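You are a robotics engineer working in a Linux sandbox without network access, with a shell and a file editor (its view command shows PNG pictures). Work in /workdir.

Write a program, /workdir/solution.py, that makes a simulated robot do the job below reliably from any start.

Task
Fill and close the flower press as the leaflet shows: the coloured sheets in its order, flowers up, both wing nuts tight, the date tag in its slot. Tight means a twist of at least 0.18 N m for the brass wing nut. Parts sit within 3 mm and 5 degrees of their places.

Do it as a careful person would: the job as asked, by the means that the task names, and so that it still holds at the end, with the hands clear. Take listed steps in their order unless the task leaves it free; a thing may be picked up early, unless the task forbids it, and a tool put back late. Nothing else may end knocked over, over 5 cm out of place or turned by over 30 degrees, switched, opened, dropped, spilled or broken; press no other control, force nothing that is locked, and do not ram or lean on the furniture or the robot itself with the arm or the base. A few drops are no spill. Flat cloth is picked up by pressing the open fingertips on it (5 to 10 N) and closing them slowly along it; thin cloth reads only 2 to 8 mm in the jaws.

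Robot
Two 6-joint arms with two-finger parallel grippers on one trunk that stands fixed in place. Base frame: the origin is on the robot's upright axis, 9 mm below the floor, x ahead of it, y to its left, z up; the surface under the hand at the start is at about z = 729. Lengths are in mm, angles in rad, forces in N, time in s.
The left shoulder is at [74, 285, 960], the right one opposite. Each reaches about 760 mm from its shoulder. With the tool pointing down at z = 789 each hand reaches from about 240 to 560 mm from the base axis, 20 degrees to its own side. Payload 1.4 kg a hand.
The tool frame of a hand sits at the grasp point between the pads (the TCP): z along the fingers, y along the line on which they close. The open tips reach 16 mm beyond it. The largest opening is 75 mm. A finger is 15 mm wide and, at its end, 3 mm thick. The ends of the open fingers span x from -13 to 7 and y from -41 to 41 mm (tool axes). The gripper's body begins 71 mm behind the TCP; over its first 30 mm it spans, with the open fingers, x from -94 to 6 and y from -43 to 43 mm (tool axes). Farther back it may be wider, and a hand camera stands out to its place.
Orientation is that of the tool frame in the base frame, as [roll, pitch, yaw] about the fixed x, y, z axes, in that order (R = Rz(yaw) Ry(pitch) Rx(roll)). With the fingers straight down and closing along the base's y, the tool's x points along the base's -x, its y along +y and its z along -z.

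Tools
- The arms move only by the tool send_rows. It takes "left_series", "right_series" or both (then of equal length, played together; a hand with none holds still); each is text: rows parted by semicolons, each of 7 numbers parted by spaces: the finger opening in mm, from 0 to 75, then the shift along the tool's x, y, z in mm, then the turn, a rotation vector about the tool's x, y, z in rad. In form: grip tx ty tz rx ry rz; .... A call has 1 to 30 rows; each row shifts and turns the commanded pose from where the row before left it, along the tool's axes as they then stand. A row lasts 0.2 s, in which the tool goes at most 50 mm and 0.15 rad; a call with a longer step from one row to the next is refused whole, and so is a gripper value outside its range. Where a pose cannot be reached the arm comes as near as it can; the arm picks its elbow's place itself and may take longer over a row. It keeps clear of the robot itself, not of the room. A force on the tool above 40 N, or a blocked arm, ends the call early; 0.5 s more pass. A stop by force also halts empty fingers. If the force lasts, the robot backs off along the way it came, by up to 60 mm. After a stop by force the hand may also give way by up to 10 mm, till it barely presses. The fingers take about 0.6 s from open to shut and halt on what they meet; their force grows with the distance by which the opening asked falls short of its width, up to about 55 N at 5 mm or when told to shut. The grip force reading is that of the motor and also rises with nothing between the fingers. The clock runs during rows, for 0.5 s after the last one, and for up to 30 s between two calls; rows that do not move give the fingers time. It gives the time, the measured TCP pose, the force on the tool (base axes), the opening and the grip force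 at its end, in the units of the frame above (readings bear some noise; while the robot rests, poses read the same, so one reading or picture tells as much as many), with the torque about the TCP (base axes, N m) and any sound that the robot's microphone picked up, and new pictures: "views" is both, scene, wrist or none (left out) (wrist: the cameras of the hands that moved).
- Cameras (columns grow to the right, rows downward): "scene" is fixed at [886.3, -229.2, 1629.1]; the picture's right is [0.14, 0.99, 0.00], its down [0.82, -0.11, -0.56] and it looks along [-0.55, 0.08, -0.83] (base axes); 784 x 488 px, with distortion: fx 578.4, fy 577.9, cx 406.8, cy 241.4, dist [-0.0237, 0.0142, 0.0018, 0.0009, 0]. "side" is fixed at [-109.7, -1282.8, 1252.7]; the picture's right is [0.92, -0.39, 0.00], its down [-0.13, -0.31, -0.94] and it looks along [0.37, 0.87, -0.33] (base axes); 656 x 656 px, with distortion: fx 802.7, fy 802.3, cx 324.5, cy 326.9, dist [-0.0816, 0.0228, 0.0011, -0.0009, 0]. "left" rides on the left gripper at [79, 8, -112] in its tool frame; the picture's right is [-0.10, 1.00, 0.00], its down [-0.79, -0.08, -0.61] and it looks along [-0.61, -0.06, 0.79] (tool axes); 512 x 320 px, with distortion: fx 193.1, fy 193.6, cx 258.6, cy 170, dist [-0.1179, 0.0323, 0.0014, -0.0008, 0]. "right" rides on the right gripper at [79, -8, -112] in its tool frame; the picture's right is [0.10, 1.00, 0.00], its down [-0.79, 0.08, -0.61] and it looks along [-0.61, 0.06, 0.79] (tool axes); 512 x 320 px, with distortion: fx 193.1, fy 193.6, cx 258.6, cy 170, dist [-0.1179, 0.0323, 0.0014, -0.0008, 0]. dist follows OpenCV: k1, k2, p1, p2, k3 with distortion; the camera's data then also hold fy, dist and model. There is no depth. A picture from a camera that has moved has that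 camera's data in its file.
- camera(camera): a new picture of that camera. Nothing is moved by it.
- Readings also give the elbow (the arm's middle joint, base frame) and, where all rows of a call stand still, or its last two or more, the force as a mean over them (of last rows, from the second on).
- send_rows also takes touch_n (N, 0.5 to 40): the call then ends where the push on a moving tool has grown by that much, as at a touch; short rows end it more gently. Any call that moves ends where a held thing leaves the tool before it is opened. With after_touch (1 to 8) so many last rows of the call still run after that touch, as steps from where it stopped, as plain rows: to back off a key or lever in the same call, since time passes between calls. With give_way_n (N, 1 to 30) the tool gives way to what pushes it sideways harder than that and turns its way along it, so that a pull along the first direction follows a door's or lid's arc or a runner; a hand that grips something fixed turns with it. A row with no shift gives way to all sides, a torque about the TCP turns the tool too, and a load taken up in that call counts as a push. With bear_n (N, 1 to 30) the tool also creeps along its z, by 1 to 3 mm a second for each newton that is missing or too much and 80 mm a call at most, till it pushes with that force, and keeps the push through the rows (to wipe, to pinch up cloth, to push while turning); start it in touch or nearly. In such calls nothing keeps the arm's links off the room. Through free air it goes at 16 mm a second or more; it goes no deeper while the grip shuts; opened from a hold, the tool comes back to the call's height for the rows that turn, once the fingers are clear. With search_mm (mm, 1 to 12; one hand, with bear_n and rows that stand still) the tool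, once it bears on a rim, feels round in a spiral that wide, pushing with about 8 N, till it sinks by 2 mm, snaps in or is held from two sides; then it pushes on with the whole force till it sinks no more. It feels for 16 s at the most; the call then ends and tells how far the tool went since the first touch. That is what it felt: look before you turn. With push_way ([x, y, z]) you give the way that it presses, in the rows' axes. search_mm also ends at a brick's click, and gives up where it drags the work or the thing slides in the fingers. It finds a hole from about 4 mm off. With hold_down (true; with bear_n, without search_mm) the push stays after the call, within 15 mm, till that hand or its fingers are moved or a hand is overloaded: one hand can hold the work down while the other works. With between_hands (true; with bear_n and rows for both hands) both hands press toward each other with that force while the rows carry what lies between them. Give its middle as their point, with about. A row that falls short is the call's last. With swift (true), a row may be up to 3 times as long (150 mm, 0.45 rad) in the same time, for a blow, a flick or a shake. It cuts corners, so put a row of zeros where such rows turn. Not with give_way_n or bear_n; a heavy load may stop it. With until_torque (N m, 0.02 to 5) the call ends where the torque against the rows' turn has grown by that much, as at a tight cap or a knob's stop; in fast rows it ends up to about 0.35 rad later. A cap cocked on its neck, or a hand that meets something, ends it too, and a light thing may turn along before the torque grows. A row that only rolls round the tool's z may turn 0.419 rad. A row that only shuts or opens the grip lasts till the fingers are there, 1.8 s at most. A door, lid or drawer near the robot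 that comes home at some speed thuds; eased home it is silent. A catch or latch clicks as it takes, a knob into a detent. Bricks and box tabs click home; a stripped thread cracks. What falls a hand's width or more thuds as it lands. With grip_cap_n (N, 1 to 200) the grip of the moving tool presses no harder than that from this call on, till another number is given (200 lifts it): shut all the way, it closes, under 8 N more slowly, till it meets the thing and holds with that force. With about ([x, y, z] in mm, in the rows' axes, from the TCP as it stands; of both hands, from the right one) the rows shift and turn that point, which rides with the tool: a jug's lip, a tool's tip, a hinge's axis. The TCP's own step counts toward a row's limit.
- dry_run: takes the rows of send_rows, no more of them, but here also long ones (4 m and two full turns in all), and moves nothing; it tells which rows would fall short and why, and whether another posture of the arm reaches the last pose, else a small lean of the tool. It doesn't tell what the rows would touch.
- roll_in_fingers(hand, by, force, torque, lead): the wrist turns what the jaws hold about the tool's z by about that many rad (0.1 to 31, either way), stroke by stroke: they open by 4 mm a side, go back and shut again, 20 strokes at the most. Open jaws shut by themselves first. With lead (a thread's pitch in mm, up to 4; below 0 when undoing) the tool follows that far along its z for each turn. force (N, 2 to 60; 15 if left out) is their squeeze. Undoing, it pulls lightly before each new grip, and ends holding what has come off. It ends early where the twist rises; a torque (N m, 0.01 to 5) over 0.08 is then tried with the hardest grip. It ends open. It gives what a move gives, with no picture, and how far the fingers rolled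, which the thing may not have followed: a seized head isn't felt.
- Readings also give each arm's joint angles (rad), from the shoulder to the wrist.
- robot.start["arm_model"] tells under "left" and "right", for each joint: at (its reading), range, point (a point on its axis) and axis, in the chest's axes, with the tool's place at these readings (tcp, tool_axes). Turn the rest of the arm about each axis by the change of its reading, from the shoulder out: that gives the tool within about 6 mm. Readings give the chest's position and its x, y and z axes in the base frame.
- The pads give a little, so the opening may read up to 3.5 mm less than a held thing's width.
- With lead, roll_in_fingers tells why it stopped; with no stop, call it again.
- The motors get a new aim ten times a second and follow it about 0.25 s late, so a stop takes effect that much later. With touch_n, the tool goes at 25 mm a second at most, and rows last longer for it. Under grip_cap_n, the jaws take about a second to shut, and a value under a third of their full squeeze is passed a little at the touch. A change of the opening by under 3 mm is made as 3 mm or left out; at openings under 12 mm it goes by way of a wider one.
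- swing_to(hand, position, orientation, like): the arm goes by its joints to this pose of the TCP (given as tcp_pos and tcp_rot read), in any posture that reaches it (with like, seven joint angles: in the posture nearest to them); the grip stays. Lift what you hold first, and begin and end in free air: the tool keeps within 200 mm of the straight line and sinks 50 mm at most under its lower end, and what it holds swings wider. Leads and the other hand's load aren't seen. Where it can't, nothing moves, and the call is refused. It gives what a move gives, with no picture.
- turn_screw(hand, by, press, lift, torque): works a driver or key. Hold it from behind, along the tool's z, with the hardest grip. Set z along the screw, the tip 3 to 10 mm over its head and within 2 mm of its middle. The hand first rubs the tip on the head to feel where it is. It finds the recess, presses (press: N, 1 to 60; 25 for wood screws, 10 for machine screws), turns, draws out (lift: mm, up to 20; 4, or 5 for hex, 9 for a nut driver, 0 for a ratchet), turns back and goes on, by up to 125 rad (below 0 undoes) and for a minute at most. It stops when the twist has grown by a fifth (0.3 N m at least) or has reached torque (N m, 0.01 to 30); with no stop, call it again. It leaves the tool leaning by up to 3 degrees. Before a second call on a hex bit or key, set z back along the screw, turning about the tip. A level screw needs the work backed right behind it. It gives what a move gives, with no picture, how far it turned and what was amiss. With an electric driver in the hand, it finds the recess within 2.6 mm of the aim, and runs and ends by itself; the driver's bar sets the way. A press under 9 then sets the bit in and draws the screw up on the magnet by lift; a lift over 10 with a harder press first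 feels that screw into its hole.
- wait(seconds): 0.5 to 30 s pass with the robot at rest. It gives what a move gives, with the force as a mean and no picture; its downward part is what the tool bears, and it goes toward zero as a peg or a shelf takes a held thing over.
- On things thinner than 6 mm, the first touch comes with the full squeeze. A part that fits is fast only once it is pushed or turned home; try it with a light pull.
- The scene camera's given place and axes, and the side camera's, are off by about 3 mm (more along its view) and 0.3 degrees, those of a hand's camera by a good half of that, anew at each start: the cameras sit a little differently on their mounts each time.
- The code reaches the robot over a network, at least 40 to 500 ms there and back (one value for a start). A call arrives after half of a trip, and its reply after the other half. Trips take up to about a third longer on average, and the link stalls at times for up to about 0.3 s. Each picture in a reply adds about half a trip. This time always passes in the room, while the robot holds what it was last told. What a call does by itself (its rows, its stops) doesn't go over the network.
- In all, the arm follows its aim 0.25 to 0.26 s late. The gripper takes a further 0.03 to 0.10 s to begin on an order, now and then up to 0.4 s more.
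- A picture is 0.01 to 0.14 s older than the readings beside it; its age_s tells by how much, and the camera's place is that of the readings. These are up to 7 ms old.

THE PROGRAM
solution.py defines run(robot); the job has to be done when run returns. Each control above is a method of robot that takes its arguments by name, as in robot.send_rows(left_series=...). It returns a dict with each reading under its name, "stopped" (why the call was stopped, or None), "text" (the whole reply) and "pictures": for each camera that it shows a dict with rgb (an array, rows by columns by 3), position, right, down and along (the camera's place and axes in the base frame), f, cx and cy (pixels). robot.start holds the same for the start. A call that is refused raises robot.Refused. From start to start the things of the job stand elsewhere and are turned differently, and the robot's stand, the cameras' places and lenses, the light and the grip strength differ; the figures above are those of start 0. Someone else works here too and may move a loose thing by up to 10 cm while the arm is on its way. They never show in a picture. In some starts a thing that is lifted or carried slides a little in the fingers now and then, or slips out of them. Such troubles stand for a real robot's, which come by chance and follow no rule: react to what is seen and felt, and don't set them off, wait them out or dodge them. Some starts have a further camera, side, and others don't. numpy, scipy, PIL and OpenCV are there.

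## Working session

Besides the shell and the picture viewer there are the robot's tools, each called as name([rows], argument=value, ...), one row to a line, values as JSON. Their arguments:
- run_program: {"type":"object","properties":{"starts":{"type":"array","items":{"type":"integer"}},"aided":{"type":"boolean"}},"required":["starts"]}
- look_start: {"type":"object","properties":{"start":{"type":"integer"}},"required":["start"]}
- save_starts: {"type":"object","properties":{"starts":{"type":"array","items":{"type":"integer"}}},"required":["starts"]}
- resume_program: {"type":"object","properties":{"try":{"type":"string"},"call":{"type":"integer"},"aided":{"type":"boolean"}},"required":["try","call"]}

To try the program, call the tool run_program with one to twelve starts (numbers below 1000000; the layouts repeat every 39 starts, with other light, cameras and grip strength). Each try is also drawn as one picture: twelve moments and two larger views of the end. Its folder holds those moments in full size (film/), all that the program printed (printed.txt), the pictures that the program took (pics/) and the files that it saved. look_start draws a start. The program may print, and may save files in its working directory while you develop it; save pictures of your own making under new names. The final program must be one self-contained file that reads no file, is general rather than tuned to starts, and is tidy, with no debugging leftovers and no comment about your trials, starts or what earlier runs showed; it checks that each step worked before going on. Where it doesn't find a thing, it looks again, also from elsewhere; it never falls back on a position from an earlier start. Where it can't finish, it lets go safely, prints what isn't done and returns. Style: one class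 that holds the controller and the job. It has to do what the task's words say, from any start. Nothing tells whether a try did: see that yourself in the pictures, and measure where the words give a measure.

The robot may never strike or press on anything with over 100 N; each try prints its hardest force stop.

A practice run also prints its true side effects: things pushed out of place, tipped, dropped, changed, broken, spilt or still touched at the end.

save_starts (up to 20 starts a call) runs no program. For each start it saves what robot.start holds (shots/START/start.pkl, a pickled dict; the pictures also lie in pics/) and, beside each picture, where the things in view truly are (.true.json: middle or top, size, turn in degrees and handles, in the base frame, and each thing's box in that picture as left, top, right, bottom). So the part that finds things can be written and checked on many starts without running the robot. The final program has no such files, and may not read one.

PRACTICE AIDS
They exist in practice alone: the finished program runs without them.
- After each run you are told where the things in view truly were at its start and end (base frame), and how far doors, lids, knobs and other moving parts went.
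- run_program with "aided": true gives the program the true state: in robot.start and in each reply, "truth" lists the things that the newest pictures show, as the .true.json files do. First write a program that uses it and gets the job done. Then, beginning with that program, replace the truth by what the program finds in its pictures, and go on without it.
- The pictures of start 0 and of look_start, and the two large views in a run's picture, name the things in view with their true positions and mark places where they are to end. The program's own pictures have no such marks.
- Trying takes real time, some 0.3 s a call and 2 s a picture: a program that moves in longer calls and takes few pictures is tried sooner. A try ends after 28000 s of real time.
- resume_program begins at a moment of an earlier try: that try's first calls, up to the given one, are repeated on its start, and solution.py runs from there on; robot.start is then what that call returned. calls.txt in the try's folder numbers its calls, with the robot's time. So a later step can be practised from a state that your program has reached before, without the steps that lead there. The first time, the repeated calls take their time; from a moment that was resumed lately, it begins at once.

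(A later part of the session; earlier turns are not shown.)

```bash
cd /workdir && cat src/g_job.py src/z_run.py
```

```text
    # ------------------------------------------------------------ handling

    def approach(self, plan):
        """Brings the fingers down to the planned grasp, following the part as the camera shows it."""
        arm, part, planned = plan.arm, plan.part, plan.part.pose
        view = self.travel(arm, raised(part.pose @ plan.grasp, 28), plan.opening)
        for attempt in range(6):
            hidden = len(self.edges_of(view, part)) < 20
            there = hidden or self.follow(part, view, np.multiply(SLIDING, 0.03 if part.kind == "tag" else 0.2), SLIDING)
            if not there or norm(gap(part.pose, planned)[:3]) > 6:
                part.state = "lost"
                raise RuntimeError(f"the {part.name} isn't where it was")
            step = gap(part.pose @ plan.grasp, view.tool)
            if attempt and norm(step[:2]) < 0.8 + 0.3 * attempt:
                return self.shift(arm, (0, 0, step[2] - plan.press), 40)
            view = self.land(arm, raised(part.pose @ plan.grasp, min(part.high[2] + 9, 18)))
        raise RuntimeError(f"the {arm.name} hand doesn't settle over the {part.name}")

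    def take(self, plan):
        arm, part = plan.arm, plan.part
        self.approach(plan)
        self.set_grip(arm, 0, GRIP_FORCE[part.kind])
        arm.held, arm.hold, arm.width, lay = part, plan.hold, min(plan.width, arm.opening + 2), part.pose
        arm.origin, part.state = (lay @ plan.grasp, corners_of(part)[:, 2].min()), "held"
        if arm.opening < 0.7 or (abs(arm.opening - plan.width) > min(4, 0.7 * plan.width) and not plan.rough):
            self.release(arm, plan.opening)
            raise RuntimeError(f"the fingers didn't close on the {part.name} as they should")
        if not plan.rough:
            slid = gap(inv(self.look(arm).tool) @ lay, arm.hold)
            arm.hold = nudge(arm.hold, slid * (1, 0, 1, 0, 1, 0))
            self.shift(arm, (0, 0, 20), 50)
            self.watch(arm, self.look(arm))

    def release(self, arm, opening):
        self.part_with(arm)
        self.set_grip(arm, opening)
        self.shift(arm, (0, 0, 20), 60)

    def set_down(self, arm, frame):
        """Lowers the held part to a pose and lets go of it."""
        goal = frame @ inv(arm.hold)
        self.travel(arm, raised(goal, 25))
        view = self.land(arm, raised(goal, 12))
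        self.shift(arm, (0, 0, gap(goal, view.tool)[2]), 30)
        self.release(arm, min(arm.opening + 10, 75))

    @staticmethod
    def lined_up(arm, tool, frame):
        """The tool pose near this one at which the held part has a pose; a slight tilt is let be."""
        step = gap(frame, tool @ arm.hold)
        step[3:5] *= norm(step[3:5]) > 0.025
        return nudge(tool @ arm.hold, step) @ inv(arm.hold)

    def insert(self, plan, seat):
        """Lines the held part up over the studs or the slot, lowers it there and lets go."""
        arm, part = plan.arm, plan.part
        ends = np.outer((1, -1), (0, STUD_Y if part.kind in PLATES else 17 if part.kind == "tag" else 0, 0))
        off = lambda: carry(part.pose, ends) - carry(plan.over, ends)
        depth = 6.5 if part.kind == "nut" else 8.5  # A nut stays clear of the thread while it may be drawn back.
        tool = self.lined_up(arm, plan.over @ plan.grasp, plan.over)
        self.watch(arm, self.travel(arm, raised(tool, 14)))
        for attempt in range(12):
            tool = self.lined_up(arm, tool, plan.over)
            askew = norm(gap(tool, plan.over @ plan.grasp)[3:]) > (0.15 if part.kind == "nut" else 0.35)
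            if askew or self.margin(arm, raised(tool, 3), arm.opening) < 0 or not self.clear(raised(tool, -depth), arm.opening):
                break
            self.watch(arm, self.land(arm, raised(tool, 3)))
            if abs(off()[:, :2]).max() < 0.6 + 0.06 * attempt:
                self.shift(arm, (0, 0, -depth - off()[:, 2].mean()), 7)
                self.watch(arm, self.look(arm))
                if part.kind == "tag" and off()[:, 2].max() > 3 - depth:
                    self.send(arm, [arm.aim] * 3, bear_n=8, search_mm=3, push_way=list(-self.where(arm)[2, :3]))
                    print(self.reply["text"][:400])
                    self.watch(arm, self.look(arm))
                    arm.aim = arm.read
                if off()[:, 2].max() < 3 - depth:
                    return self.lower(plan, seat)
                self.shift(arm, (0, 0, 20), 40)
                self.watch(arm, self.look(arm))
        raise RuntimeError(f"the {part.name} doesn't go in")

    def lower(self, plan, seat):
        """Leads the part on toward its seat as far as the fingers have room, and lets go."""
        arm, tool = plan.arm, self.where(plan.arm)
        drops = np.arange(gap(seat, plan.part.pose)[2], 0, 1.0)
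        drop = next((z for z in drops if self.margin(arm, raised(tool, z), plan.opening) > 0
                     and all(self.clear(raised(tool, z - 1), gape) for gape in (arm.opening, plan.opening))), 0)
        arm.origin = None
        self.shift(arm, (0, 0, drop), 40)
        self.release(arm, plan.opening)

    def drag(self, plan):
        self.approach(plan)
        plan.part.state = "lost"
        self.shift(plan.arm, plan.step, 40)
        plan.part.pose = nudge(plan.part.pose, plan.step)
        self.shift(plan.arm, (0, 0, 25), 60)

    def place(self, part, seat, views=()):
        """Counts a part as placed if it lies on its seat, and returns whether it does."""
        step = gap(part.pose, seat)
        askew = abs(wrap(yaw_of(part.pose), np.pi)) * (part.kind not in ("washer", "nut"))
        if norm(step[:2]) > 3 or abs(step[2]) > 3.5 or max(tilt_of(part.pose), askew) > rad(4):
            return False
        part.pose, part.state = flat(*seat[:3, 3], yaw_of(part.pose)), "placed"
        self.refit(part, views, np.multiply(SLIDING, 0.1))
        return True

    def is_seated(self, arm, part, seat):
        """Whether the hand's camera shows the part on its seat."""
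        before = part.pose, part.state
        part.pose, part.state = flat(*seat[:3, 3], yaw_of(part.pose)), "held"
        views = [self.look(arm)]
        spread = (1, 1, 2, 0.03, 0.03, 0.03) if part.kind in PLATES else (0.4, 0.4, 2, 0.02, 0.02, 0.1)
        if self.refit(part, views, spread) and self.place(part, seat, views):
            return True
        part.pose, part.state = before
        return False

    def recover(self, part, trouble):
        part.mishaps += 1
        if part.mishaps > 8:
            raise LookupError(trouble)
        print(f"Trying again: {trouble}.")
        self.let_go()

    def let_go(self):
        """Puts back what a hand still holds, unless it is already on the press."""
        for arm in self.arms:
            if arm.held and arm.origin is not None and arm.opening > 0.3 * arm.width:
                tool, level = arm.origin
                sunk = level - corners_of(arm.held, tool @ arm.hold)[:, 2].min()
                with suppress(RuntimeError):
                    self.set_down(arm, raised(tool @ arm.hold, max(sunk, 0) + 0.5))
            if arm.held:
                points = np.vstack([corners_of(arm.held, arm.hold), hand_points(round(arm.opening))[0]])
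                with suppress(RuntimeError):
                    self.shift(arm, (0, 0, min(0, 3 - self.room(carry(self.where(arm), points), most=150).min())), touch_n=4)
            if arm.held:
                with suppress(RuntimeError):
                    self.release(arm, min(arm.opening + 10, 75))

    # ------------------------------------------------------------ tightening

    def stroke(self, nut):
        """Takes a nut by its wings and turns it by up to half a turn. Returns the arm if it has got tight."""
        arm, grasp, first, last = self.plan_stroke(nut)
        nut.pose = flat(*nut.pose[:3, 3], first)
        self.travel(arm, raised(nut.pose @ grasp, 18), WINGS_OPEN)
        for _ in range(3):
            view = self.land(arm, nut.pose @ grasp)
            if norm(gap(nut.pose @ grasp, view.tool)[:3]) < 2:
                break
        if not self.refit(nut, [view], (0.1, 0.1, 0.5, 1e-3, 1e-3, 0.15)):
            raise RuntimeError("the nut isn't between the fingers")
        self.set_grip(arm, 0)
        place, hold, stopped = nut.pose[:3, 3] - (0, 0, 1), inv(self.where(arm)) @ nut.pose, None
        aim = lambda yaw: nudge(self.reading_for(arm, flat(*place, yaw) @ grasp), arm.lead)
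        try:
            if abs(arm.opening - 29.5) < 3:
                yaws = np.linspace(first, last, int((first - last) / 0.13) + 2)
                stopped = self.send(arm, [aim(yaw) for yaw in yaws[1:]], until_torque=0.15)
            yaw = first - wrap(first - yaw_of(self.where(arm) @ inv(grasp)) - 1) - 1
            while stopped and arm.torque[2] < TIGHT_READING and yaw > last:
                yaw -= 0.06
                self.go(arm, [aim(yaw)] * 3)
            sunk = THREAD_PITCH * (first - yaw) / (2 * np.pi)
            nut.pose = flat(*nut.pose[:3, 3] - (0, 0, sunk), yaw_of(self.where(arm) @ hold))
            return arm if stopped and arm.torque[2] >= TIGHT_READING else None
        finally:
            self.set_grip(arm, WINGS_OPEN)

    def tighten(self, nut):
        """Screws a nut down stroke by stroke, till it sits on its washer and bears the twist."""
        stud = flat(0, np.sign(nut.pose[1, 3]) * STUD_Y, THREAD_START)
        for _ in range(70):
            self.install(nut, stud)
            try:
                arm = self.stroke(nut)
                if arm:
                    self.shift(arm, (0, 0, 20), 60)
                    if self.is_seated(arm, nut, at_height(nut.pose, self.stack_top + SIZES["washer"][2])):
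                        return
            except RuntimeError as trouble:
                self.recover(nut, trouble)
                nut.state = "lost"
        raise LookupError("the nut doesn't get tight")

    # ------------------------------------------------------------ the job

    def survey(self):
        """Finds the tray, the true places of the hands and their cameras, and all parts."""
        pictures = self.robot.start["pictures"]
        for _ in range(3):
            tray, merit = max((find_tray(pictures[name], TABLE_HEIGHT) for name in self.fixed_cameras),
                              key=lambda found: found[1])
            if merit:
                break
            for arm in self.arms:
                self.park(arm)
            pictures = {name: self.robot.camera(camera=name)["pictures"][name] for name in self.fixed_cameras}
        else:
            raise LookupError("the tray is nowhere to be seen")
        self.tray, views = tray, []
        self.parts = [new_part("base", "wood", np.eye(4), "placed"), new_part("tag", "red", flat(PEG_X, 0, 0))]
        self.parts += [new_part("washer", "brass", flat(PEG_X, y, 9)) for y in (55, -55)]
        overviews = [view_of(pictures[name]) for name in self.fixed_cameras]
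        for view in overviews:
            view.pose = inv(tray) @ view.pose
            balance(view)
        self.parts += name_plates(overviews)
        for arm in self.arms[::-1]:
            own = []
            for x, y, z, yaw, grip in ((-60, 230, 190, 0, 75), (-30, 245, 125, 70, 40), (-70, 80, 125, 0, 10)):
                tools = [hand_down((x, y * arm.side, z), rad(yaw) * arm.side)]
                tools += [nudge(tools[0], k * (self.shoulder(arm) - tools[0][:3, 3])[:2]) for k in (0.1, 0.2, 0.3, -0.2)]
                own.append(self.travel(arm, max(tools, key=lambda tool: self.can_work(arm, tool, 75)), grip))
            if not own[-1].sure:
                raise RuntimeError(f"the {arm.name} camera doesn't show the tray")
            self.calibrate(arm, own)
            views += [view for view in own if view.sure]
        self.parts[4:] = name_plates(views)
        for part in self.parts[1:]:
            if not self.refit(part, views, np.multiply(SLIDING, 0.03)):
                part.state = "lost"
        self.parts += [new_part("nut", "brass", np.eye(4), "lost") for _ in range(2)]
        for part in self.parts:
            if part.state == "lost":
                self.find(part, views)

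    def advance(self, part, seat, mouth):
        """Takes a part one step nearer to its seat: into reach, upright, or onto the seat."""
        if part.state == "lost":
            self.find(part)
            on_thread = part.kind == "nut" and self.stack_top < part.pose[2, 3] < THREAD_START
            if self.place(part, at_height(seat, part.pose[2, 3]) if on_thread else seat):
                return
        plate = part.kind in PLATES
        plan = self.plan_fitting(part, seat, mouth, 3.9 if plate else 2 if part.kind == "nut" else np.inf)
        if part.kind == "nut" and not part.relaid and (part.mishaps or abs(part.pose[2, 3]) > 1):
            plan = None
        if not plan and plate:
            detour = self.plan_drag(part, seat, mouth)
            if detour:
                return self.drag(detour)
        elif not plan and not (part.relaid and tilt_of(part.pose) < 0.1):
            detour = self.plan_relay(part)
            if detour:
                self.take(detour)
                part.relaid = True
                return self.set_down(detour.arm, detour.over)
        plan = plan or self.plan_fitting(part, seat, mouth)
        if not plan:
            part.state, part.relaid = "lost", False
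            raise RuntimeError(f"no hand can take the {part.name} as it lies")
        self.take(plan)
        self.insert(plan, seat)
        self.is_seated(plan.arm, part, seat)

    def install(self, part, seat, mouth=STUD_TOP):
        for _ in range(20):
            if part.state == "placed":
                return
            try:
                self.advance(part, seat, mouth)
            except RuntimeError as trouble:
                self.recover(part, trouble)
        raise LookupError(f"the {part.name} can't be put in its place")

    def do_step(self, name, y):
        """Does one of the leaflet's steps; a washer or a nut goes on the stud at y."""
        free = [part for part in self.parts if part.name == name and part.state != "placed"]
        part = min(free, key=lambda p: p.pose[0, 3] if p.kind in PLATES else -p.pose[1, 3] * y)
        if part.kind in PLATES:
            self.install(part, flat(0, 0, self.stack_top))
            self.stack_top += part.high[2]
        elif part.kind == "washer":
            self.install(part, flat(0, y, self.stack_top))
        elif part.kind == "nut":
            # The second nut presses the stack further, so the first one is tried again after it.
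            earlier = [nut for nut in self.parts if nut.kind == "nut" and nut.state == "placed"]
            self.install(part, flat(0, y, THREAD_START))
            for nut in [part] + earlier:
                self.tighten(nut)
        else:
            self.install(part, flat(0, 0, self.stack_top - SLOT_DEPTH), self.stack_top)

    def run(self):
        try:
            self.survey()
            while self.todo:
                self.do_step(self.todo[0], STUD_Y * (1 if len(self.todo) % 2 else -1))
                self.todo.pop(0)
        except (RuntimeError, LookupError, self.robot.Refused) as trouble:
            print(f"Stopped: {trouble}. Not done: {', '.join(self.todo)}.")
            self.let_go()
        for arm in self.arms:
            with suppress(RuntimeError, LookupError):
                self.park(arm)


def run(robot):
    FlowerPress(robot).run()
```

```bash
cd /workdir && cat src/d_ctrl.py
```

```text
# ---------------------------------------------------------------- the controller and the job

TABLE_HEIGHT = 730.0
SAFE_Z = 118.0
# Where a loose part can be: on or beside the tray, or on the press.
WORK_AREAS = np.array([[(-225, -400, -20), (320, 400, 28)], [(-40, -110, 0), (40, 110, 90)]])
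SLIDING = (3, 3, 0.01, 1e-4, 1e-4, 0.1)
WING_TIPS, WINGS_OPEN = (0, 0, 10.7), 44.0
TWO_STEPS = 24  # The cost of a grasp that can't stand a part up at once.
TIGHT_READING = 0.35  # N m; the wrist's own friction makes up to 0.1 of it.
TUCKED = (-0.45, 1.2, 1.48, 1.57, 0.0)
# The beam that carries the arms (from the chest), an arm's foot (from its first joint), and the
# leaflet's leaning board behind the tray.
BEAM = np.array([(-300, -600, -165), (165, 600, -107)])
ARM_FOOT = np.array([(-90, -90, -70), (90, 90, -56)])
LEAFLET = pose((238, 0, TABLE), (0, 0.45, 0))
# Standard deviations of what a hand's true pose has beyond its reading: the joints' zeros, an offset
# of the tool, an offset of the whole arm, sag with reach, and a rest that changes as the arm moves.
ERROR_SPREAD = np.r_[0.02, 0.02, 0.03, 0.05, 0.05, 0.05, [2] * 3, [0.02] * 3, [6] * 3, [0.01] * 3,
                     [0.01] * 3, [0.9] * 3, [0.006] * 3]
GRIP_FORCE = {"sheet": 5, "spacer": 7, "top": 30, "washer": 20, "nut": 20, "tag": 40}
LEAFLET_ORDER = ("spacer", "pink sheet", "spacer", "yellow sheet", "spacer", "blue sheet", "spacer",
                 "green sheet", "spacer", "top", "washer", "washer", "nut", "nut", "tag")


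class FlowerPress:
    """A step that fails raises RuntimeError; it is then planned anew from what the cameras show.
    LookupError ends the job."""

    def __init__(self, robot):
        self.robot, self.reply = robot, robot.start
        self.random = np.random.default_rng(1)
        self.chest = pose(robot.start["chest position"], np.transpose(robot.start["chest axes"]))
        self.fixed_cameras = [name for name in robot.start["pictures"] if name not in HANDS]
        self.tray = flat(450, 0, TABLE_HEIGHT)  # Until the tray is found, this serves only to park the arms.
        self.fixed, self.boxes = tray_edges(), tray_boxes()
        self.parts, self.stack_top, self.todo = [], BASE_TOP, list(LEAFLET_ORDER)
        self.arms, self.knocks = [self.new_arm(name) for name in HANDS], 0

    def new_arm(self, name):
        start = self.robot.start
        arm = SimpleNamespace(
            name=name, side=1 if name == "left" else -1, linkage=arm_linkage(start["arm_model"][name], self.chest),
            error=np.zeros(len(ERROR_SPREAD)), doubt=np.diag(ERROR_SPREAD ** 2), joints=None,
            lead=np.zeros(6), held=None, hold=None, width=0, origin=None, grey=None, parked=False)
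        self.take_readings(arm)
        arm.aim, arm.grip = arm.read, min(arm.opening, 75.0)
        arm.told_mount = arm.mount = inv(arm.read) @ view_of(start["pictures"][name]).pose
        return arm

    # ------------------------------------------------------------ where a hand truly is

    def take_readings(self, arm):
        reading = lambda key: np.array(self.reply[f"{arm.name}_{key}"], float)
        arm.read = pose(reading("tcp_pos"), Rotation.from_euler("xyz", reading("tcp_rot")).as_matrix())
        arm.opening, arm.force, arm.torque = float(reading("opening")), reading("contact_force"), reading("torque")
        joints = reading("joint angles")[arm.linkage.keep]
        if arm.joints is not None:
            keep = np.ones(len(arm.error))
            keep[-6:] = np.exp(-np.sqrt(norm(joints - arm.joints) / 0.4))
            arm.error = arm.error * keep
            arm.doubt = arm.doubt * np.outer(keep, keep) + np.diag((1 - keep ** 2) * ERROR_SPREAD ** 2)
        arm.joints = joints

    def error_map(self, arm, joints):
        """How each of the arm's error terms shifts and turns the tool (tray axes)."""
        tool, jacobian = forward(arm.linkage, joints)
        whole = np.eye(6)
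        whole[:3, 3:] = np.cross(np.eye(3), tool[:3, 3] - self.tray[:3, 3]).T
        reach = norm((tool[:3, 3] - arm.linkage.points[0])[:2]) / 200 - 2
        terms = np.c_[jacobian, np.kron(np.eye(2), tool[:3, :3]), whole, jacobian[:, 1:4] * reach]
        return np.c_[np.kron(np.eye(2), self.tray[:3, :3].T) @ terms, np.eye(6)]

    def where(self, arm):
        return nudge(inv(self.tray) @ arm.read, self.error_map(arm, arm.joints) @ arm.error)

    def reading_for(self, arm, goal):
        """The reading (base frame) at which the tool truly is at the goal."""
        return self.tray @ nudge(goal, -self.error_map(arm, joints_for(arm.linkage, self.tray @ goal)) @ arm.error)

    def shoulder(self, arm):
        return carry(inv(self.tray), arm.linkage.points[0])

    # ------------------------------------------------------------ where a hand can go

    def margin(self, arm, tool, opening=75):
        """How far (rad) the arm is from its limits at this pose; below zero if it can't get there."""
        def joint_margin(reading):
            joints, (low, high) = joints_for(arm.linkage, reading), arm.linkage.limits.T
            return min((joints - low).min(), (high - joints).min(), (joints[2] - 0.45) / 3)

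        if joint_margin(self.tray @ tool) < -0.2:
            return -1.0
        reading = self.reading_for(arm, tool)
        if self.body_room(arm, reading, opening) < 4 or self.body_room(arm, self.tray @ tool, opening) < 0:
            return -1.0
        return joint_margin(reading)

    def body_room(self, arm, tool, opening=75):
        """How far a hand (base frame) is from the robot's beam, its own arm's foot and the other arm."""
        if tool[0, 3] > BEAM[1, 0] + 220:
            return np.inf
        points = carry(tool, hand_points(round(opening))[0])
        points = points[points[:, 0] < max(BEAM[1, 0] + 60, points[:, 0].min() + 1)]
        room = box_distance(carry(inv(self.chest), points), *BEAM)
        for other in self.arms:
            local = points - other.linkage.points[0]
            column = norm(local[:, :2], axis=1) - (48 if other is arm else 140)
            room = np.minimum.reduce([room, column, box_distance(local, *ARM_FOOT)])
        return room.min()

    def room(self, points, but=None, most=10):
        """The distance from each point to the nearest thing, as far as it matters."""
        room = np.minimum(np.minimum(-carry(inv(LEAFLET), points)[:, 0], 440 - points[:, 1]), most)
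        low, high = points.min(0) - most, points.max(0) + most
        for box in self.boxes[(self.boxes[:, 0] < high).all(1) & (self.boxes[:, 1] > low).all(1)]:
            near = points[:, 2] < box[1, 2] + most
            room[near] = np.minimum(room[near], box_distance(points[near], *box))
        for part in self.parts:
            if part is not but and part.state in ("loose", "placed"):
                middle, half = middle_of(part), abs(part.pose[:3, :3]) @ (part.high - part.low) / 2
                if (middle - half < high).all() and (middle + half > low).all():
                    near = points[:, 2] < middle[2] + half[2] + most
                    room[near] = np.minimum(room[near], box_distance(carry(inv(part.pose), points[near]), part.low, part.high))
        return room

    def clear(self, tool, opening, but=None):
        points, wanted = hand_points(round(opening))
        points = carry(tool, points)
        tips = points[wanted < 1]
        beside = np.vstack([tips + (x, y, 0) for x, y in product((-1.2, 1.2), repeat=2)])
        return self.room(beside, but).min() > 0.2 and (self.room(points, but) > wanted).all()

    def way_out(self, arm, tool, opening):
        """Stations from this pose up to where the hand is over everything, or None. The way bends
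        toward the shoulder where reach is short, and away from it under the robot's beam."""
        level = SAFE_Z + (30 if arm.held and arm.held.kind == "tag" else 0)
        inward = self.shoulder(arm)[:2] - tool[:2, 3]
        if carry(self.tray, tool[:3, 3])[0] < BEAM[1, 0] + 190:
            bends = [(x, 0) for x in (0, 20, 40, 60, 90, 120)]
        else:
            bends = [d * inward / norm(inward) for d in (0, 15, 30, 50)]
        lifted = at_height(tool, max(tool[2, 3], min(tool[2, 3] + 20, 65)))
        for bend in bends:
            top = at_height(nudge(tool, bend), max(level, tool[2, 3]))
            stations = [nudge(lifted, np.multiply(bend, 0.1)), at_height(top, max(lifted[2, 3], 65)), top]
            between = at_height(top, (stations[1][2, 3] + top[2, 3]) / 2)
            if all(self.margin(arm, station, opening) > 0.01 for station in (top, between, stations[1])):
                return stations
        return None

    # ------------------------------------------------------------ motion

    def send(self, arm, aims, grip=None, **options):
        """Plays a row for each aim (base frame). Returns why it stopped or fell short, or None."""
        grips = np.broadcast_to(np.clip(arm.grip if grip is None else grip, 0, 75), len(aims))
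        steps = [(aim, opening) for start, end, opening in zip([arm.aim] + aims, aims, grips)
                 for aim in self.line(start, end, 245, 0.74)]
        for first in range(0, len(steps), 30):
            rows, aim = [], arm.aim
            for goal, opening in steps[first:first + 30]:
                step, aim = inv(aim) @ goal, goal
                rows.append(" ".join(f"{v:.5f}" for v in (opening, *step[:3, 3], *turn_of(step))))
            self.reply = self.robot.send_rows(**{f"{arm.name}_series": "; ".join(rows)}, **options)
            self.take_readings(arm)
            arm.aim, arm.grip = aim, float(opening)
            stopped = self.reply["stopped"] or ("out of reach" in self.reply["text"] and "out of reach")
            if stopped:
                arm.aim, arm.lead = arm.read, np.zeros(6)
                if arm.held and "left the tool" in stopped:
                    self.part_with(arm)
                self.knocks += not options and ("force" in stopped or "blocked" in stopped)
                if self.knocks == 4:
                    self.knocks += 1
                    raise LookupError("something unseen keeps stopping the arms")
                return stopped
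        return None

    def part_with(self, arm):
        part, arm.held = arm.held, None
        part.pose, part.state = self.where(arm) @ arm.hold, "lost"

    def go(self, arm, aims, grip=None, **options):
        stopped = self.send(arm, aims, grip, **options)
        if stopped:
            raise RuntimeError(f"the {arm.name} arm didn't finish a move ({stopped})")

    @staticmethod
    def line(start, end, speed, turn_speed=0.6):
        step = gap(end, start)
        count = int(max(norm(step[:3]) / speed, norm(step[3:]) / turn_speed) / 0.2) + 1
        return [nudge(start, step * (k + 1) / count) for k in range(count)]

    def sweep(self, arm, start, end, speed):
        """Aims between two readings, along which the joints turn evenly; the tool doesn't dip and
        keeps off the robot."""
        ends = [joints_for(arm.linkage, reading) for reading in (start, end)]
        way = [forward(arm.linkage, joints)[0] for joints in np.linspace(*ends, 9)]
        longest = max(max(norm(s[:3]) / speed, norm(s[3:]) / 0.7) for s in map(gap, way[1:], way))
        way = [forward(arm.linkage, joints)[0] for joints in np.linspace(*ends, int(40 * longest) + 2)[1:-1]]
        way = [at_height(aim, max(aim[2, 3], min(start[2, 3], end[2, 3]))) for aim in way]
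        outward = lambda aim: (nudge(aim, (x, 0)) for x in range(0, 400, 10))
        return [next(out for out in outward(aim) if self.body_room(arm, out) > 10) for aim in way] + [end]

    def rising(self, arm):
        now, aims = self.where(arm), [arm.aim]
        stations = self.way_out(arm, now, arm.opening) or [at_height(now, max(now[2, 3], SAFE_Z))]
        for station, speed in zip(stations, (70, 150, 150)):
            if norm(gap(station, now)) > 3:
                aims += self.line(aims[-1], nudge(self.reading_for(arm, station), arm.lead), speed)
        return aims[1:] or aims

    def landing(self, arm, goal):
        """Aims that come down on the goal with every joint turning the same way each time, so that
        friction and play leave the hand behind its aim by nearly the same amount: its lead."""
        aim = nudge(self.reading_for(arm, goal), arm.lead)
        aside = nudge(raised(aim, 10), forward(arm.linkage, joints_for(arm.linkage, aim))[1] @ (0.016, 0, 0, 0, 0.02, 0.03))
        return [aside, aside] + [raised(aim, z) for z in (9, 6, 3, 0, 0, 0)]

    def arrive(self, arm, aims, grip, gain):
        self.go(arm, aims, grip)
        view = self.look(arm)
        arm.lead += gain * (gap(arm.aim, arm.read) - arm.lead)
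        return view

    def land(self, arm, goal, gain=0.5):
        """Comes down on a goal nearby and looks."""
        aims = self.landing(arm, goal)
        return self.arrive(arm, self.line(arm.aim, aims[0], 80)[:-1] + aims, None, gain)

    def travel(self, arm, goal, grip=None):
        """Goes up, over everything on the tray and down to the goal, and looks."""
        for other in self.arms:
            if other is not arm:
                self.park(other)
        aims, speed = self.rising(arm), 150 if arm.held else 220
        grips, opening = [arm.grip] * len(aims), arm.opening if grip is None else grip
        stations = self.way_out(arm, goal, opening) or [at_height(goal, max(goal[2, 3], SAFE_Z))] * 3
        middle, top = (nudge(self.reading_for(arm, station), arm.lead) for station in stations[1:])
        level = arm.held and arm.held.kind in PLATES and norm(gap(top, aims[-1])[3:]) < 1
        aims += self.line(aims[-1], top, speed) if level else self.sweep(arm, aims[-1], top, speed)
        down = self.landing(arm, goal)
        aims += self.line(top, middle, 130) + self.line(middle, down[0], 130) + down[1:]
        grips += [arm.grip if grip is None else grip] * (len(aims) - len(grips))
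        arm.parked = False
        return self.arrive(arm, aims, grips, 1.0)

    def shift(self, arm, step, speed=25, **options):
        """Moves the aim by a step in the tray's axes."""
        now = self.where(arm)
        end = nudge(arm.aim, gap(self.reading_for(arm, nudge(now, step)), self.reading_for(arm, now)))
        self.go(arm, self.line(arm.aim, end, speed) + [end] * 3, **options)

    def set_grip(self, arm, opening, force=200):
        """Opens or shuts the fingers and waits till they rest."""
        self.go(arm, [arm.aim] * (1 if opening else 3), opening, grip_cap_n=force)
        for _ in range(6):
            before = arm.opening
            if abs(before - opening) < 2 or (not opening and self.reply[f"{arm.name}_grasp_force"] > min(0.8 * force, 30)):
                break
            self.go(arm, [arm.aim] * 2)
            if abs(arm.opening - before) < 0.4:
                break

    def park(self, arm):
        """Draws the arm up over its shoulder, where it is clear of the table and of the other arm."""
        if not arm.parked:
            aims = self.rising(arm)
            tucked = lambda heading: forward(arm.linkage, np.r_[heading, TUCKED])[0]
            aims += self.sweep(arm, aims[-1], tucked(joints_for(arm.linkage, aims[-1])[0]), 235)
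            x, y, _ = carry(self.tray, (TRAY_NEAR, 330 * arm.side, 0)) - arm.linkage.points[0]
            self.go(arm, aims + self.sweep(arm, aims[-1], tucked(np.arctan2(y, x) * arm.linkage.axes[0, 2]), 235))
            arm.parked = True
```

```bash
cd /workdir && cat src/e_look.py
```

```text
    # ------------------------------------------------------------ looking

    def in_view(self, view, edges, but=None):
        """Those of the edges that nothing hides."""
        for frame, box in ((np.eye(4), TAG_HOLDER), (inv(self.tray) @ self.chest, BEAM + [[-6], [6]])):
            edges = edges[~hidden_by(view.pose[:3, 3], edges[:, :3], frame, *box)]
        for part in self.parts:
            if part is not but and part.state != "lost" and len(edges):
                margin = (3, 3, 2) if part.state == "held" else (2, 2, 0)
                edges = edges[~hidden_by(view.pose[:3, 3], edges[:, :3], part.pose,
                                         part.low - margin + (0, 0, 0.3), part.high + margin)]
        return edges

    def edges_of(self, view, part):
        if len(part.edges):
            return self.in_view(view, carry_edges(part.pose, part.edges), part)
        return self.in_view(view, outline(view, part.pose, part.pieces, part.colour), part)

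    def landmarks(self, view):
        still = [part for part in self.parts if part.state in ("loose", "placed") and len(part.edges)]
        return [(view, np.vstack([self.in_view(view, self.fixed)] + [self.edges_of(view, part) for part in still]))]

    def place_view(self, arm, view):
        view.tool = self.where(arm)
        view.pose = view.tool @ arm.mount
        if arm.held:
            arm.held.pose = view.tool @ arm.hold

    def look(self, arm):
        """Takes a picture with a hand's camera and corrects the hand's pose by it."""
        view = view_of(self.robot.camera(camera=arm.name)["pictures"][arm.name])
        arm.read, view.opening = view.pose @ inv(arm.told_mount), arm.opening
        self.place_view(arm, view)
        blank_hand(view, view.tool, arm.opening, 7 if arm.mount is arm.told_mount else 2)
        arm.grey = balance(view, self.in_view(view, bare_tray()), arm.grey)
        terms = self.error_map(arm, arm.joints)
        doubt = terms @ arm.doubt @ terms.T
        sights, pivot = self.landmarks(view), view.tool[:3, 3]
        fit = fit_edges(sights, pivot, 9 * doubt)
        if fit.share < 0.8:
            wide = doubt + np.diag([3, 3, 3, 0.015, 0.015, 0.015]) ** 2
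            start = best_start(sights, pivot, self.random.multivariate_normal(np.zeros(6), wide, 8000), 60)
            other = fit_edges(sights, pivot, 9 * wide, (10, 6, 4, 2.5, 2, 2), start)
            fit = other if other.share > fit.share + 0.15 else fit
        view.fit, view.sure = fit, fit.share > 0.65 and fit.found > 30
        if view.sure:
            noise = fit.covariance + np.diag([0.1, 0.1, 0.15, 0.001, 0.001, 0.0005]) ** 2
            gain = arm.doubt @ terms.T @ inv(doubt + noise)
            arm.error = arm.error + gain @ gap(inv(fit.motion) @ view.tool, view.tool)
            arm.doubt = arm.doubt - gain @ terms @ arm.doubt
            self.place_view(arm, view)
        return view

    def overviews(self):
        """Views of the fixed cameras, with the arms out of the way."""
        for arm in self.arms:
            self.park(arm)
        for name in self.fixed_cameras:
            view = view_of(self.robot.camera(camera=name)["pictures"][name])
            view.pose = inv(self.tray) @ view.pose
            balance(view)
            fit = fit_edges(self.landmarks(view), np.zeros(3), (5, 5, 5, 0.005, 0.005, 0.005))
            view.pose = inv(fit.motion) @ view.pose
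            yield view

    def calibrate(self, arm, views):
        """Finds how the camera sits on the hand from the fingers' outline."""
        sights = [(SimpleNamespace(**{**vars(view), "pose": arm.mount, "free": np.ones_like(view.free)}),
                   finger_edges(view.opening)) for view in views]
        fit = fit_edges(sights, np.zeros(3), (2, 2, 2, 1e-4, 1e-4, 1e-4), (8, 6, 4, 2.5, 2, 2))
        if fit.share < 0.3:
            raise RuntimeError(f"the {arm.name} camera doesn't show its fingers")
        arm.mount = inv(fit.motion) @ arm.mount
        arm.error[6:9] += fit.step[:3]

    def refit(self, part, views, spread, wide=False):
        """Moves a part onto its edges in the views, if enough of them are there. Returns their
        share, or else 0."""
        before, start = part.pose, np.zeros(6)
        spread = np.diag(np.square(spread)) if np.ndim(spread) == 1 else spread
        for reaches in ((5, 3.5, 2.5, 2), (2, 2))[:2 if wide else 1]:
            sights, pivot = [(view, self.edges_of(view, part)) for view in views], middle_of(part)
            if wide and part.pose is before:
                start = best_start(sights, pivot, self.random.multivariate_normal(start, spread, 4000), 40)
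            fit, start = fit_edges(sights, pivot, spread, reaches, start), np.zeros(6)
            part.pose = fit.motion @ part.pose
        part.fit = fit
        if fit.share > (0.36 if part.colour == "brass" else 0.6) and fit.found > 8:
            return fit.share
        part.pose = before
        return 0

    def follow(self, part, view, steady, loose):
        """Refits a part within the steady spread, or within the loose one where that fits far better."""
        expected, found = part.pose, []
        for spread, handicap in ((steady, 0), (loose, 0.3 if part.kind == "tag" else 0.12)):
            part.pose = expected
            found.append((self.refit(part, [view], spread, wide=handicap > 0) - handicap, part.pose))
        share, part.pose = max(found, key=lambda fit: fit[0])
        return share > 0

    def watch(self, arm, view):
        """Checks that the hand still has its part, and follows the part if it has slid in the fingers."""
        part, axes = arm.held, np.kron(np.eye(2), view.tool[:3, :3])
        if arm.opening < 0.3 * arm.width:
            raise RuntimeError(f"the {part.name} slipped out of the fingers")
        axes[:3, 3:] = np.cross(view.tool[:3, :3].T, middle_of(part) - carry(view.tool, (0, 0, 10))).T
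        steady = np.array((0.12, 0.2, 0.15, 0.003, 0.01, 0.01)) * (0.2 if part.kind == "tag" else 1)
        loose = (2.5, 0.6, 2.5, 0.15, 0.2, 0.05) if part.kind == "nut" else (4, 0.4, 4, 0.02, 0.15, 0.02)
        spreads = [axes @ np.diag(np.square(spread)) @ axes.T for spread in (steady, loose)]
        if not self.follow(part, view, *spreads):
            raise RuntimeError(f"the {part.name} doesn't lie in the fingers as it should")
        arm.hold = inv(view.tool) @ part.pose

    # ------------------------------------------------------------ finding the parts

    def marks(self, view, part):
        """How much each pixel speaks for the part, from -1 to 1; 0 where known things could mislead."""
        rest = SimpleNamespace(**{**vars(view), "free": view.free.copy()})
        for other in sorted(self.parts, key=lambda other: other.pose[2, 3]):
            if other is part or other.state == "lost":
                continue
            if other.colour == part.colour:
                blank(rest, corners_of(other), 1)
            elif len(other.edges) and part.kind not in PLATES:
                blank(rest, corners_of(other), 4)
                if other.colour == "wood":
                    face = box_points(other.high * (-1, -1, 1) + (5, 5, 0), other.high - (5, 5, 0), 20)
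                    cv2.fillConvexPoly(rest.free, hull_of(view, carry(other.pose, face)), 1)
        for box in self.boxes[self.boxes[:, 1, 2] > RAIL_TOP]:
            blank(rest, box_points(*box, 99), 1)
        pixels = np.indices(view.free.shape)[::-1].reshape(2, -1).T
        over_table = on_level(view, pixels, TABLE)[:, 0].reshape(view.free.shape) > TABLE_NEAR + 2
        alike = brassiness(view.smooth) if part.colour == "brass" else likeness(view.smooth, part.colour)
        return (2 * alike - 1) * rest.free * view.free * over_table

    def traces(self, view, part):
        """Places on the table that show the part's colour over about its size, the likeliest first."""
        count, labels, stats, centres = cv2.connectedComponentsWithStats((self.marks(view, part) > 0).astype(np.uint8))
        pure = likeness(view.smooth, part.colour, 0.85 if part.colour == "brass" else 0.55) > 0.7
        found = []
        for area, centre, core in list(zip(stats[:, cv2.CC_STAT_AREA], centres, np.bincount(labels[pure], minlength=count)))[1:]:
            if area < 6 or core < 0.1 * area:
                continue
            ray = np.linspace(*(on_level(view, centre, z)[0] for z in (STUD_TOP, TABLE)), 50)
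            size = area * (norm(ray[-10] - view.pose[:3, 3]) / view.focal[0]) ** 2 / np.sort(SIZES[part.kind])[1:].prod()
            place = ray[np.argmax(self.room(ray, part) < 5)]
            on_leaflet = place[2] > 5 and carry(inv(LEAFLET), place)[0] > -6
            if 0.08 < size < 4 and min(box_distance(place, *area) for area in WORK_AREAS) < 0 and not on_leaflet:
                found.append((abs(np.log(size / 0.7)) - 3 * core / area, place))
        return [place for _, place in sorted(found, key=lambda trace: trace[0])]

    def viewpoints(self, place, distances, count):
        """An arm and some poses of it, well apart, from which its camera sees a place."""
        for arm in sorted(self.arms, key=lambda arm: norm(self.shoulder(arm) - place)):
            options = [(z / 40 + abs(pitch) / 25 + abs(y) / 50 + x / 100 + self.random.uniform(0, 0.8),
                        hand_down(place, rad(yaw), rad(pitch)) @ pose((-x, -y, -z)))
                       for yaw, pitch, (x, y), z in product(range(-120, 121, 30), (0, 25, -25, 45),
                                                            ((10, 0), (40, 60), (40, -60)), distances)]
            way = lambda tool: (tool @ arm.mount)[:3, 3] - place
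            apart = lambda a, b: min(norm(way(a) / norm(way(a)) - way(b) / norm(way(b))), 0.7)
            chosen = []
            for _ in range(count):
                options.sort(key=lambda option: option[0] - sum(8 * apart(option[1], tool) for tool in chosen))
                chosen += islice((tool for _, tool in options if tool[2, 3] > place[2] + 40 and self.can_work(arm, tool, 75)
                                  and self.clear(raised(tool, -8), 75)
                                  and len(self.in_view(SimpleNamespace(pose=tool @ arm.mount), place[None]))), 1)
            if chosen:
                return arm, chosen
        return None, []

    def silhouette_poses(self, part, views, place):
        """Poses near a place at which the part covers its colour in the views, and a measure of that."""
        size, centred = norm(part.high - part.low), pose(-(part.low + part.high) / 2)
        windows = [window(view, self.marks(view, part), place, size) for view in views]
        score = lambda frame: np.mean([covered(*seen, frame, part.pieces) for seen in windows])
        turns = [turn for turn in Rotation.random(1200, random_state=0).as_matrix() if part.kind not in PLATES or turn[2, 2] > 0.6]
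        frames = []
        for _ in range(2):
            level = [flat(*place, yaw) @ centred for yaw in rad(np.arange(0, 180, 10))]
            for frame in [max(level, key=score)] + sorted((pose(place, turn) @ centred for turn in turns), key=score)[-5:]:
                best, spread = score(frame), np.r_[[size / 10] * 3, [0.25 * (tilt_of(frame) > 0.01)] * 2, 0.25]
                for scale in np.geomspace(1, 0.1, 200):
                    other = nudge(frame @ inv(centred), self.random.normal(0, spread * scale)) @ centred
                    best, frame = max((best, frame), (score(other), other), key=lambda guess: guess[0])
                frames.append(frame)
            place = (max(frames, key=score) @ inv(centred))[:3, 3]
        return frames, score

    def recognise(self, part, views, place):
        """Finds the part's pose near a place, first by its silhouette and then by its edges."""
        before, found = part.pose, []
        frames, score = self.silhouette_poses(part, views, place)
        flip = about((part.low + part.high) / 2, (0, 0, 0, np.pi, 0, 0))
        for part.pose in frames + [frame @ flip for frame in frames if part.kind == "tag"]:
            if part.kind not in PLATES:
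                self.ground(part, views)
            level = tilt_of(part.pose) < 0.01
            spread = np.r_[3, 3, 3 if part.kind in PLATES else 0.7, [0.01 if level else 0.2] * 2, 0.2]
            if [self.refit(part, views, spread) for _ in range(2)][-1] and self.ground(part, views):
                share = self.refit(part, views, spread * (1, 1, 0.1, 1, 1, 1) * 0.6)
                found.append((np.sqrt(share) * score(part.pose) * (1.1 if level else 1), part.pose))
        merit, frame = max(found, key=lambda guess: guess[0], default=(0, before))
        if merit < 15:
            part.pose = before
            return False
        if part.kind in PLATES + ("washer",) and frame[2, 2] < 0:
            frame = frame @ flip
        part.pose = min((frame, frame @ flat(0, 0, 0, np.pi)), key=lambda twin: norm(gap(twin, before)[3:]))
        part.state = "loose"
        self.bed(part, views)
        return True

    def ground(self, part, views):
        """Slides a part along the line of sight till it touches something. Returns whether it does."""
        away = middle_of(part) - np.mean([view.pose[:3, 3] for view in views], 0)
        for slide in np.arange(-4, 7, 0.5):
            frame = nudge(part.pose, away / norm(away) * slide)
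            room = self.room(carry(frame, part.skin), part).min()
            if room < 0.2:
                part.pose = frame if slide > -4 else part.pose
                return room > -3.5
        return False

    def bed(self, part, views):
        """Sets a part that lies about level exactly onto what bears it."""
        level = flat(*part.pose[:3, 3], yaw_of(part.pose))
        foot = carry(level, box_points(*np.outer((-0.7, 0.7), part.pieces[0].max(0) * (1, 1, 0)), 4))
        drop = next((z for z in np.arange(3, -3, -0.1) if self.room(foot + (0, 0, z), part).min() <= 0), 3)
        if drop < 3 and tilt_of(part.pose) < (0.03 if part.kind in PLATES else 0.12):
            part.pose = raised(level, drop)
            self.refit(part, views, SLIDING)

    def close_views(self, place, distances, count):
        arm, tools = self.viewpoints(place, distances, count)
        for tool in tools:
            with suppress(RuntimeError):
                yield self.travel(arm, tool, 75)

    def examine(self, part, place):
        """Looks for a part at a place from two sides, and from a third unless it is seen to lie
        level. Returns the nearest place that shows its colour."""
        sides = self.close_views(place, (90, 130) if part.kind in PLATES else (45, 80, 120), 3)
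        views = list(islice(sides, 2))
        for more in chain([[]], ([view] for view in sides)):
            views += more
            traces = [trace for view in views for trace in self.traces(view, part)]
            trace = min(traces, key=lambda trace: norm(trace - place), default=place)
            if not traces or norm(trace - place) > 50 or (self.recognise(part, views, trace) and tilt_of(part.pose) < 0.01):
                break
        return trace

    def find(self, part, views=()):
        """Looks for a part where these views hint at it, or else at its last place; then everywhere."""
        part.state, tried = "lost", []
        places = (np.array([x, y, 10.0]) for x, y in product((-140, 110), (-130, -270, 130, 270)))
        everywhere = (view for place in places for view in self.close_views(place, (110, 150), 2))
        hints = (place for view in chain(views, self.overviews(), everywhere) for place in self.traces(view, part)[:3])
        fall = np.linspace(middle_of(part), np.r_[middle_of(part)[:2], TABLE], 60)
        for place in chain([] if views else [fall[np.argmax(self.room(fall) < 5)]], hints):
            for _ in range(3):
                if sum(weight for other, weight in tried if norm(place - other) < 15) >= 1:
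                    break
                trace = self.examine(part, place)
                if part.state != "lost":
                    return
                tried.append((place, 0.4 if 0 < norm(trace - place) < 15 else 1))
                place = trace
        raise LookupError(f"the {part.name} is nowhere to be seen")
```

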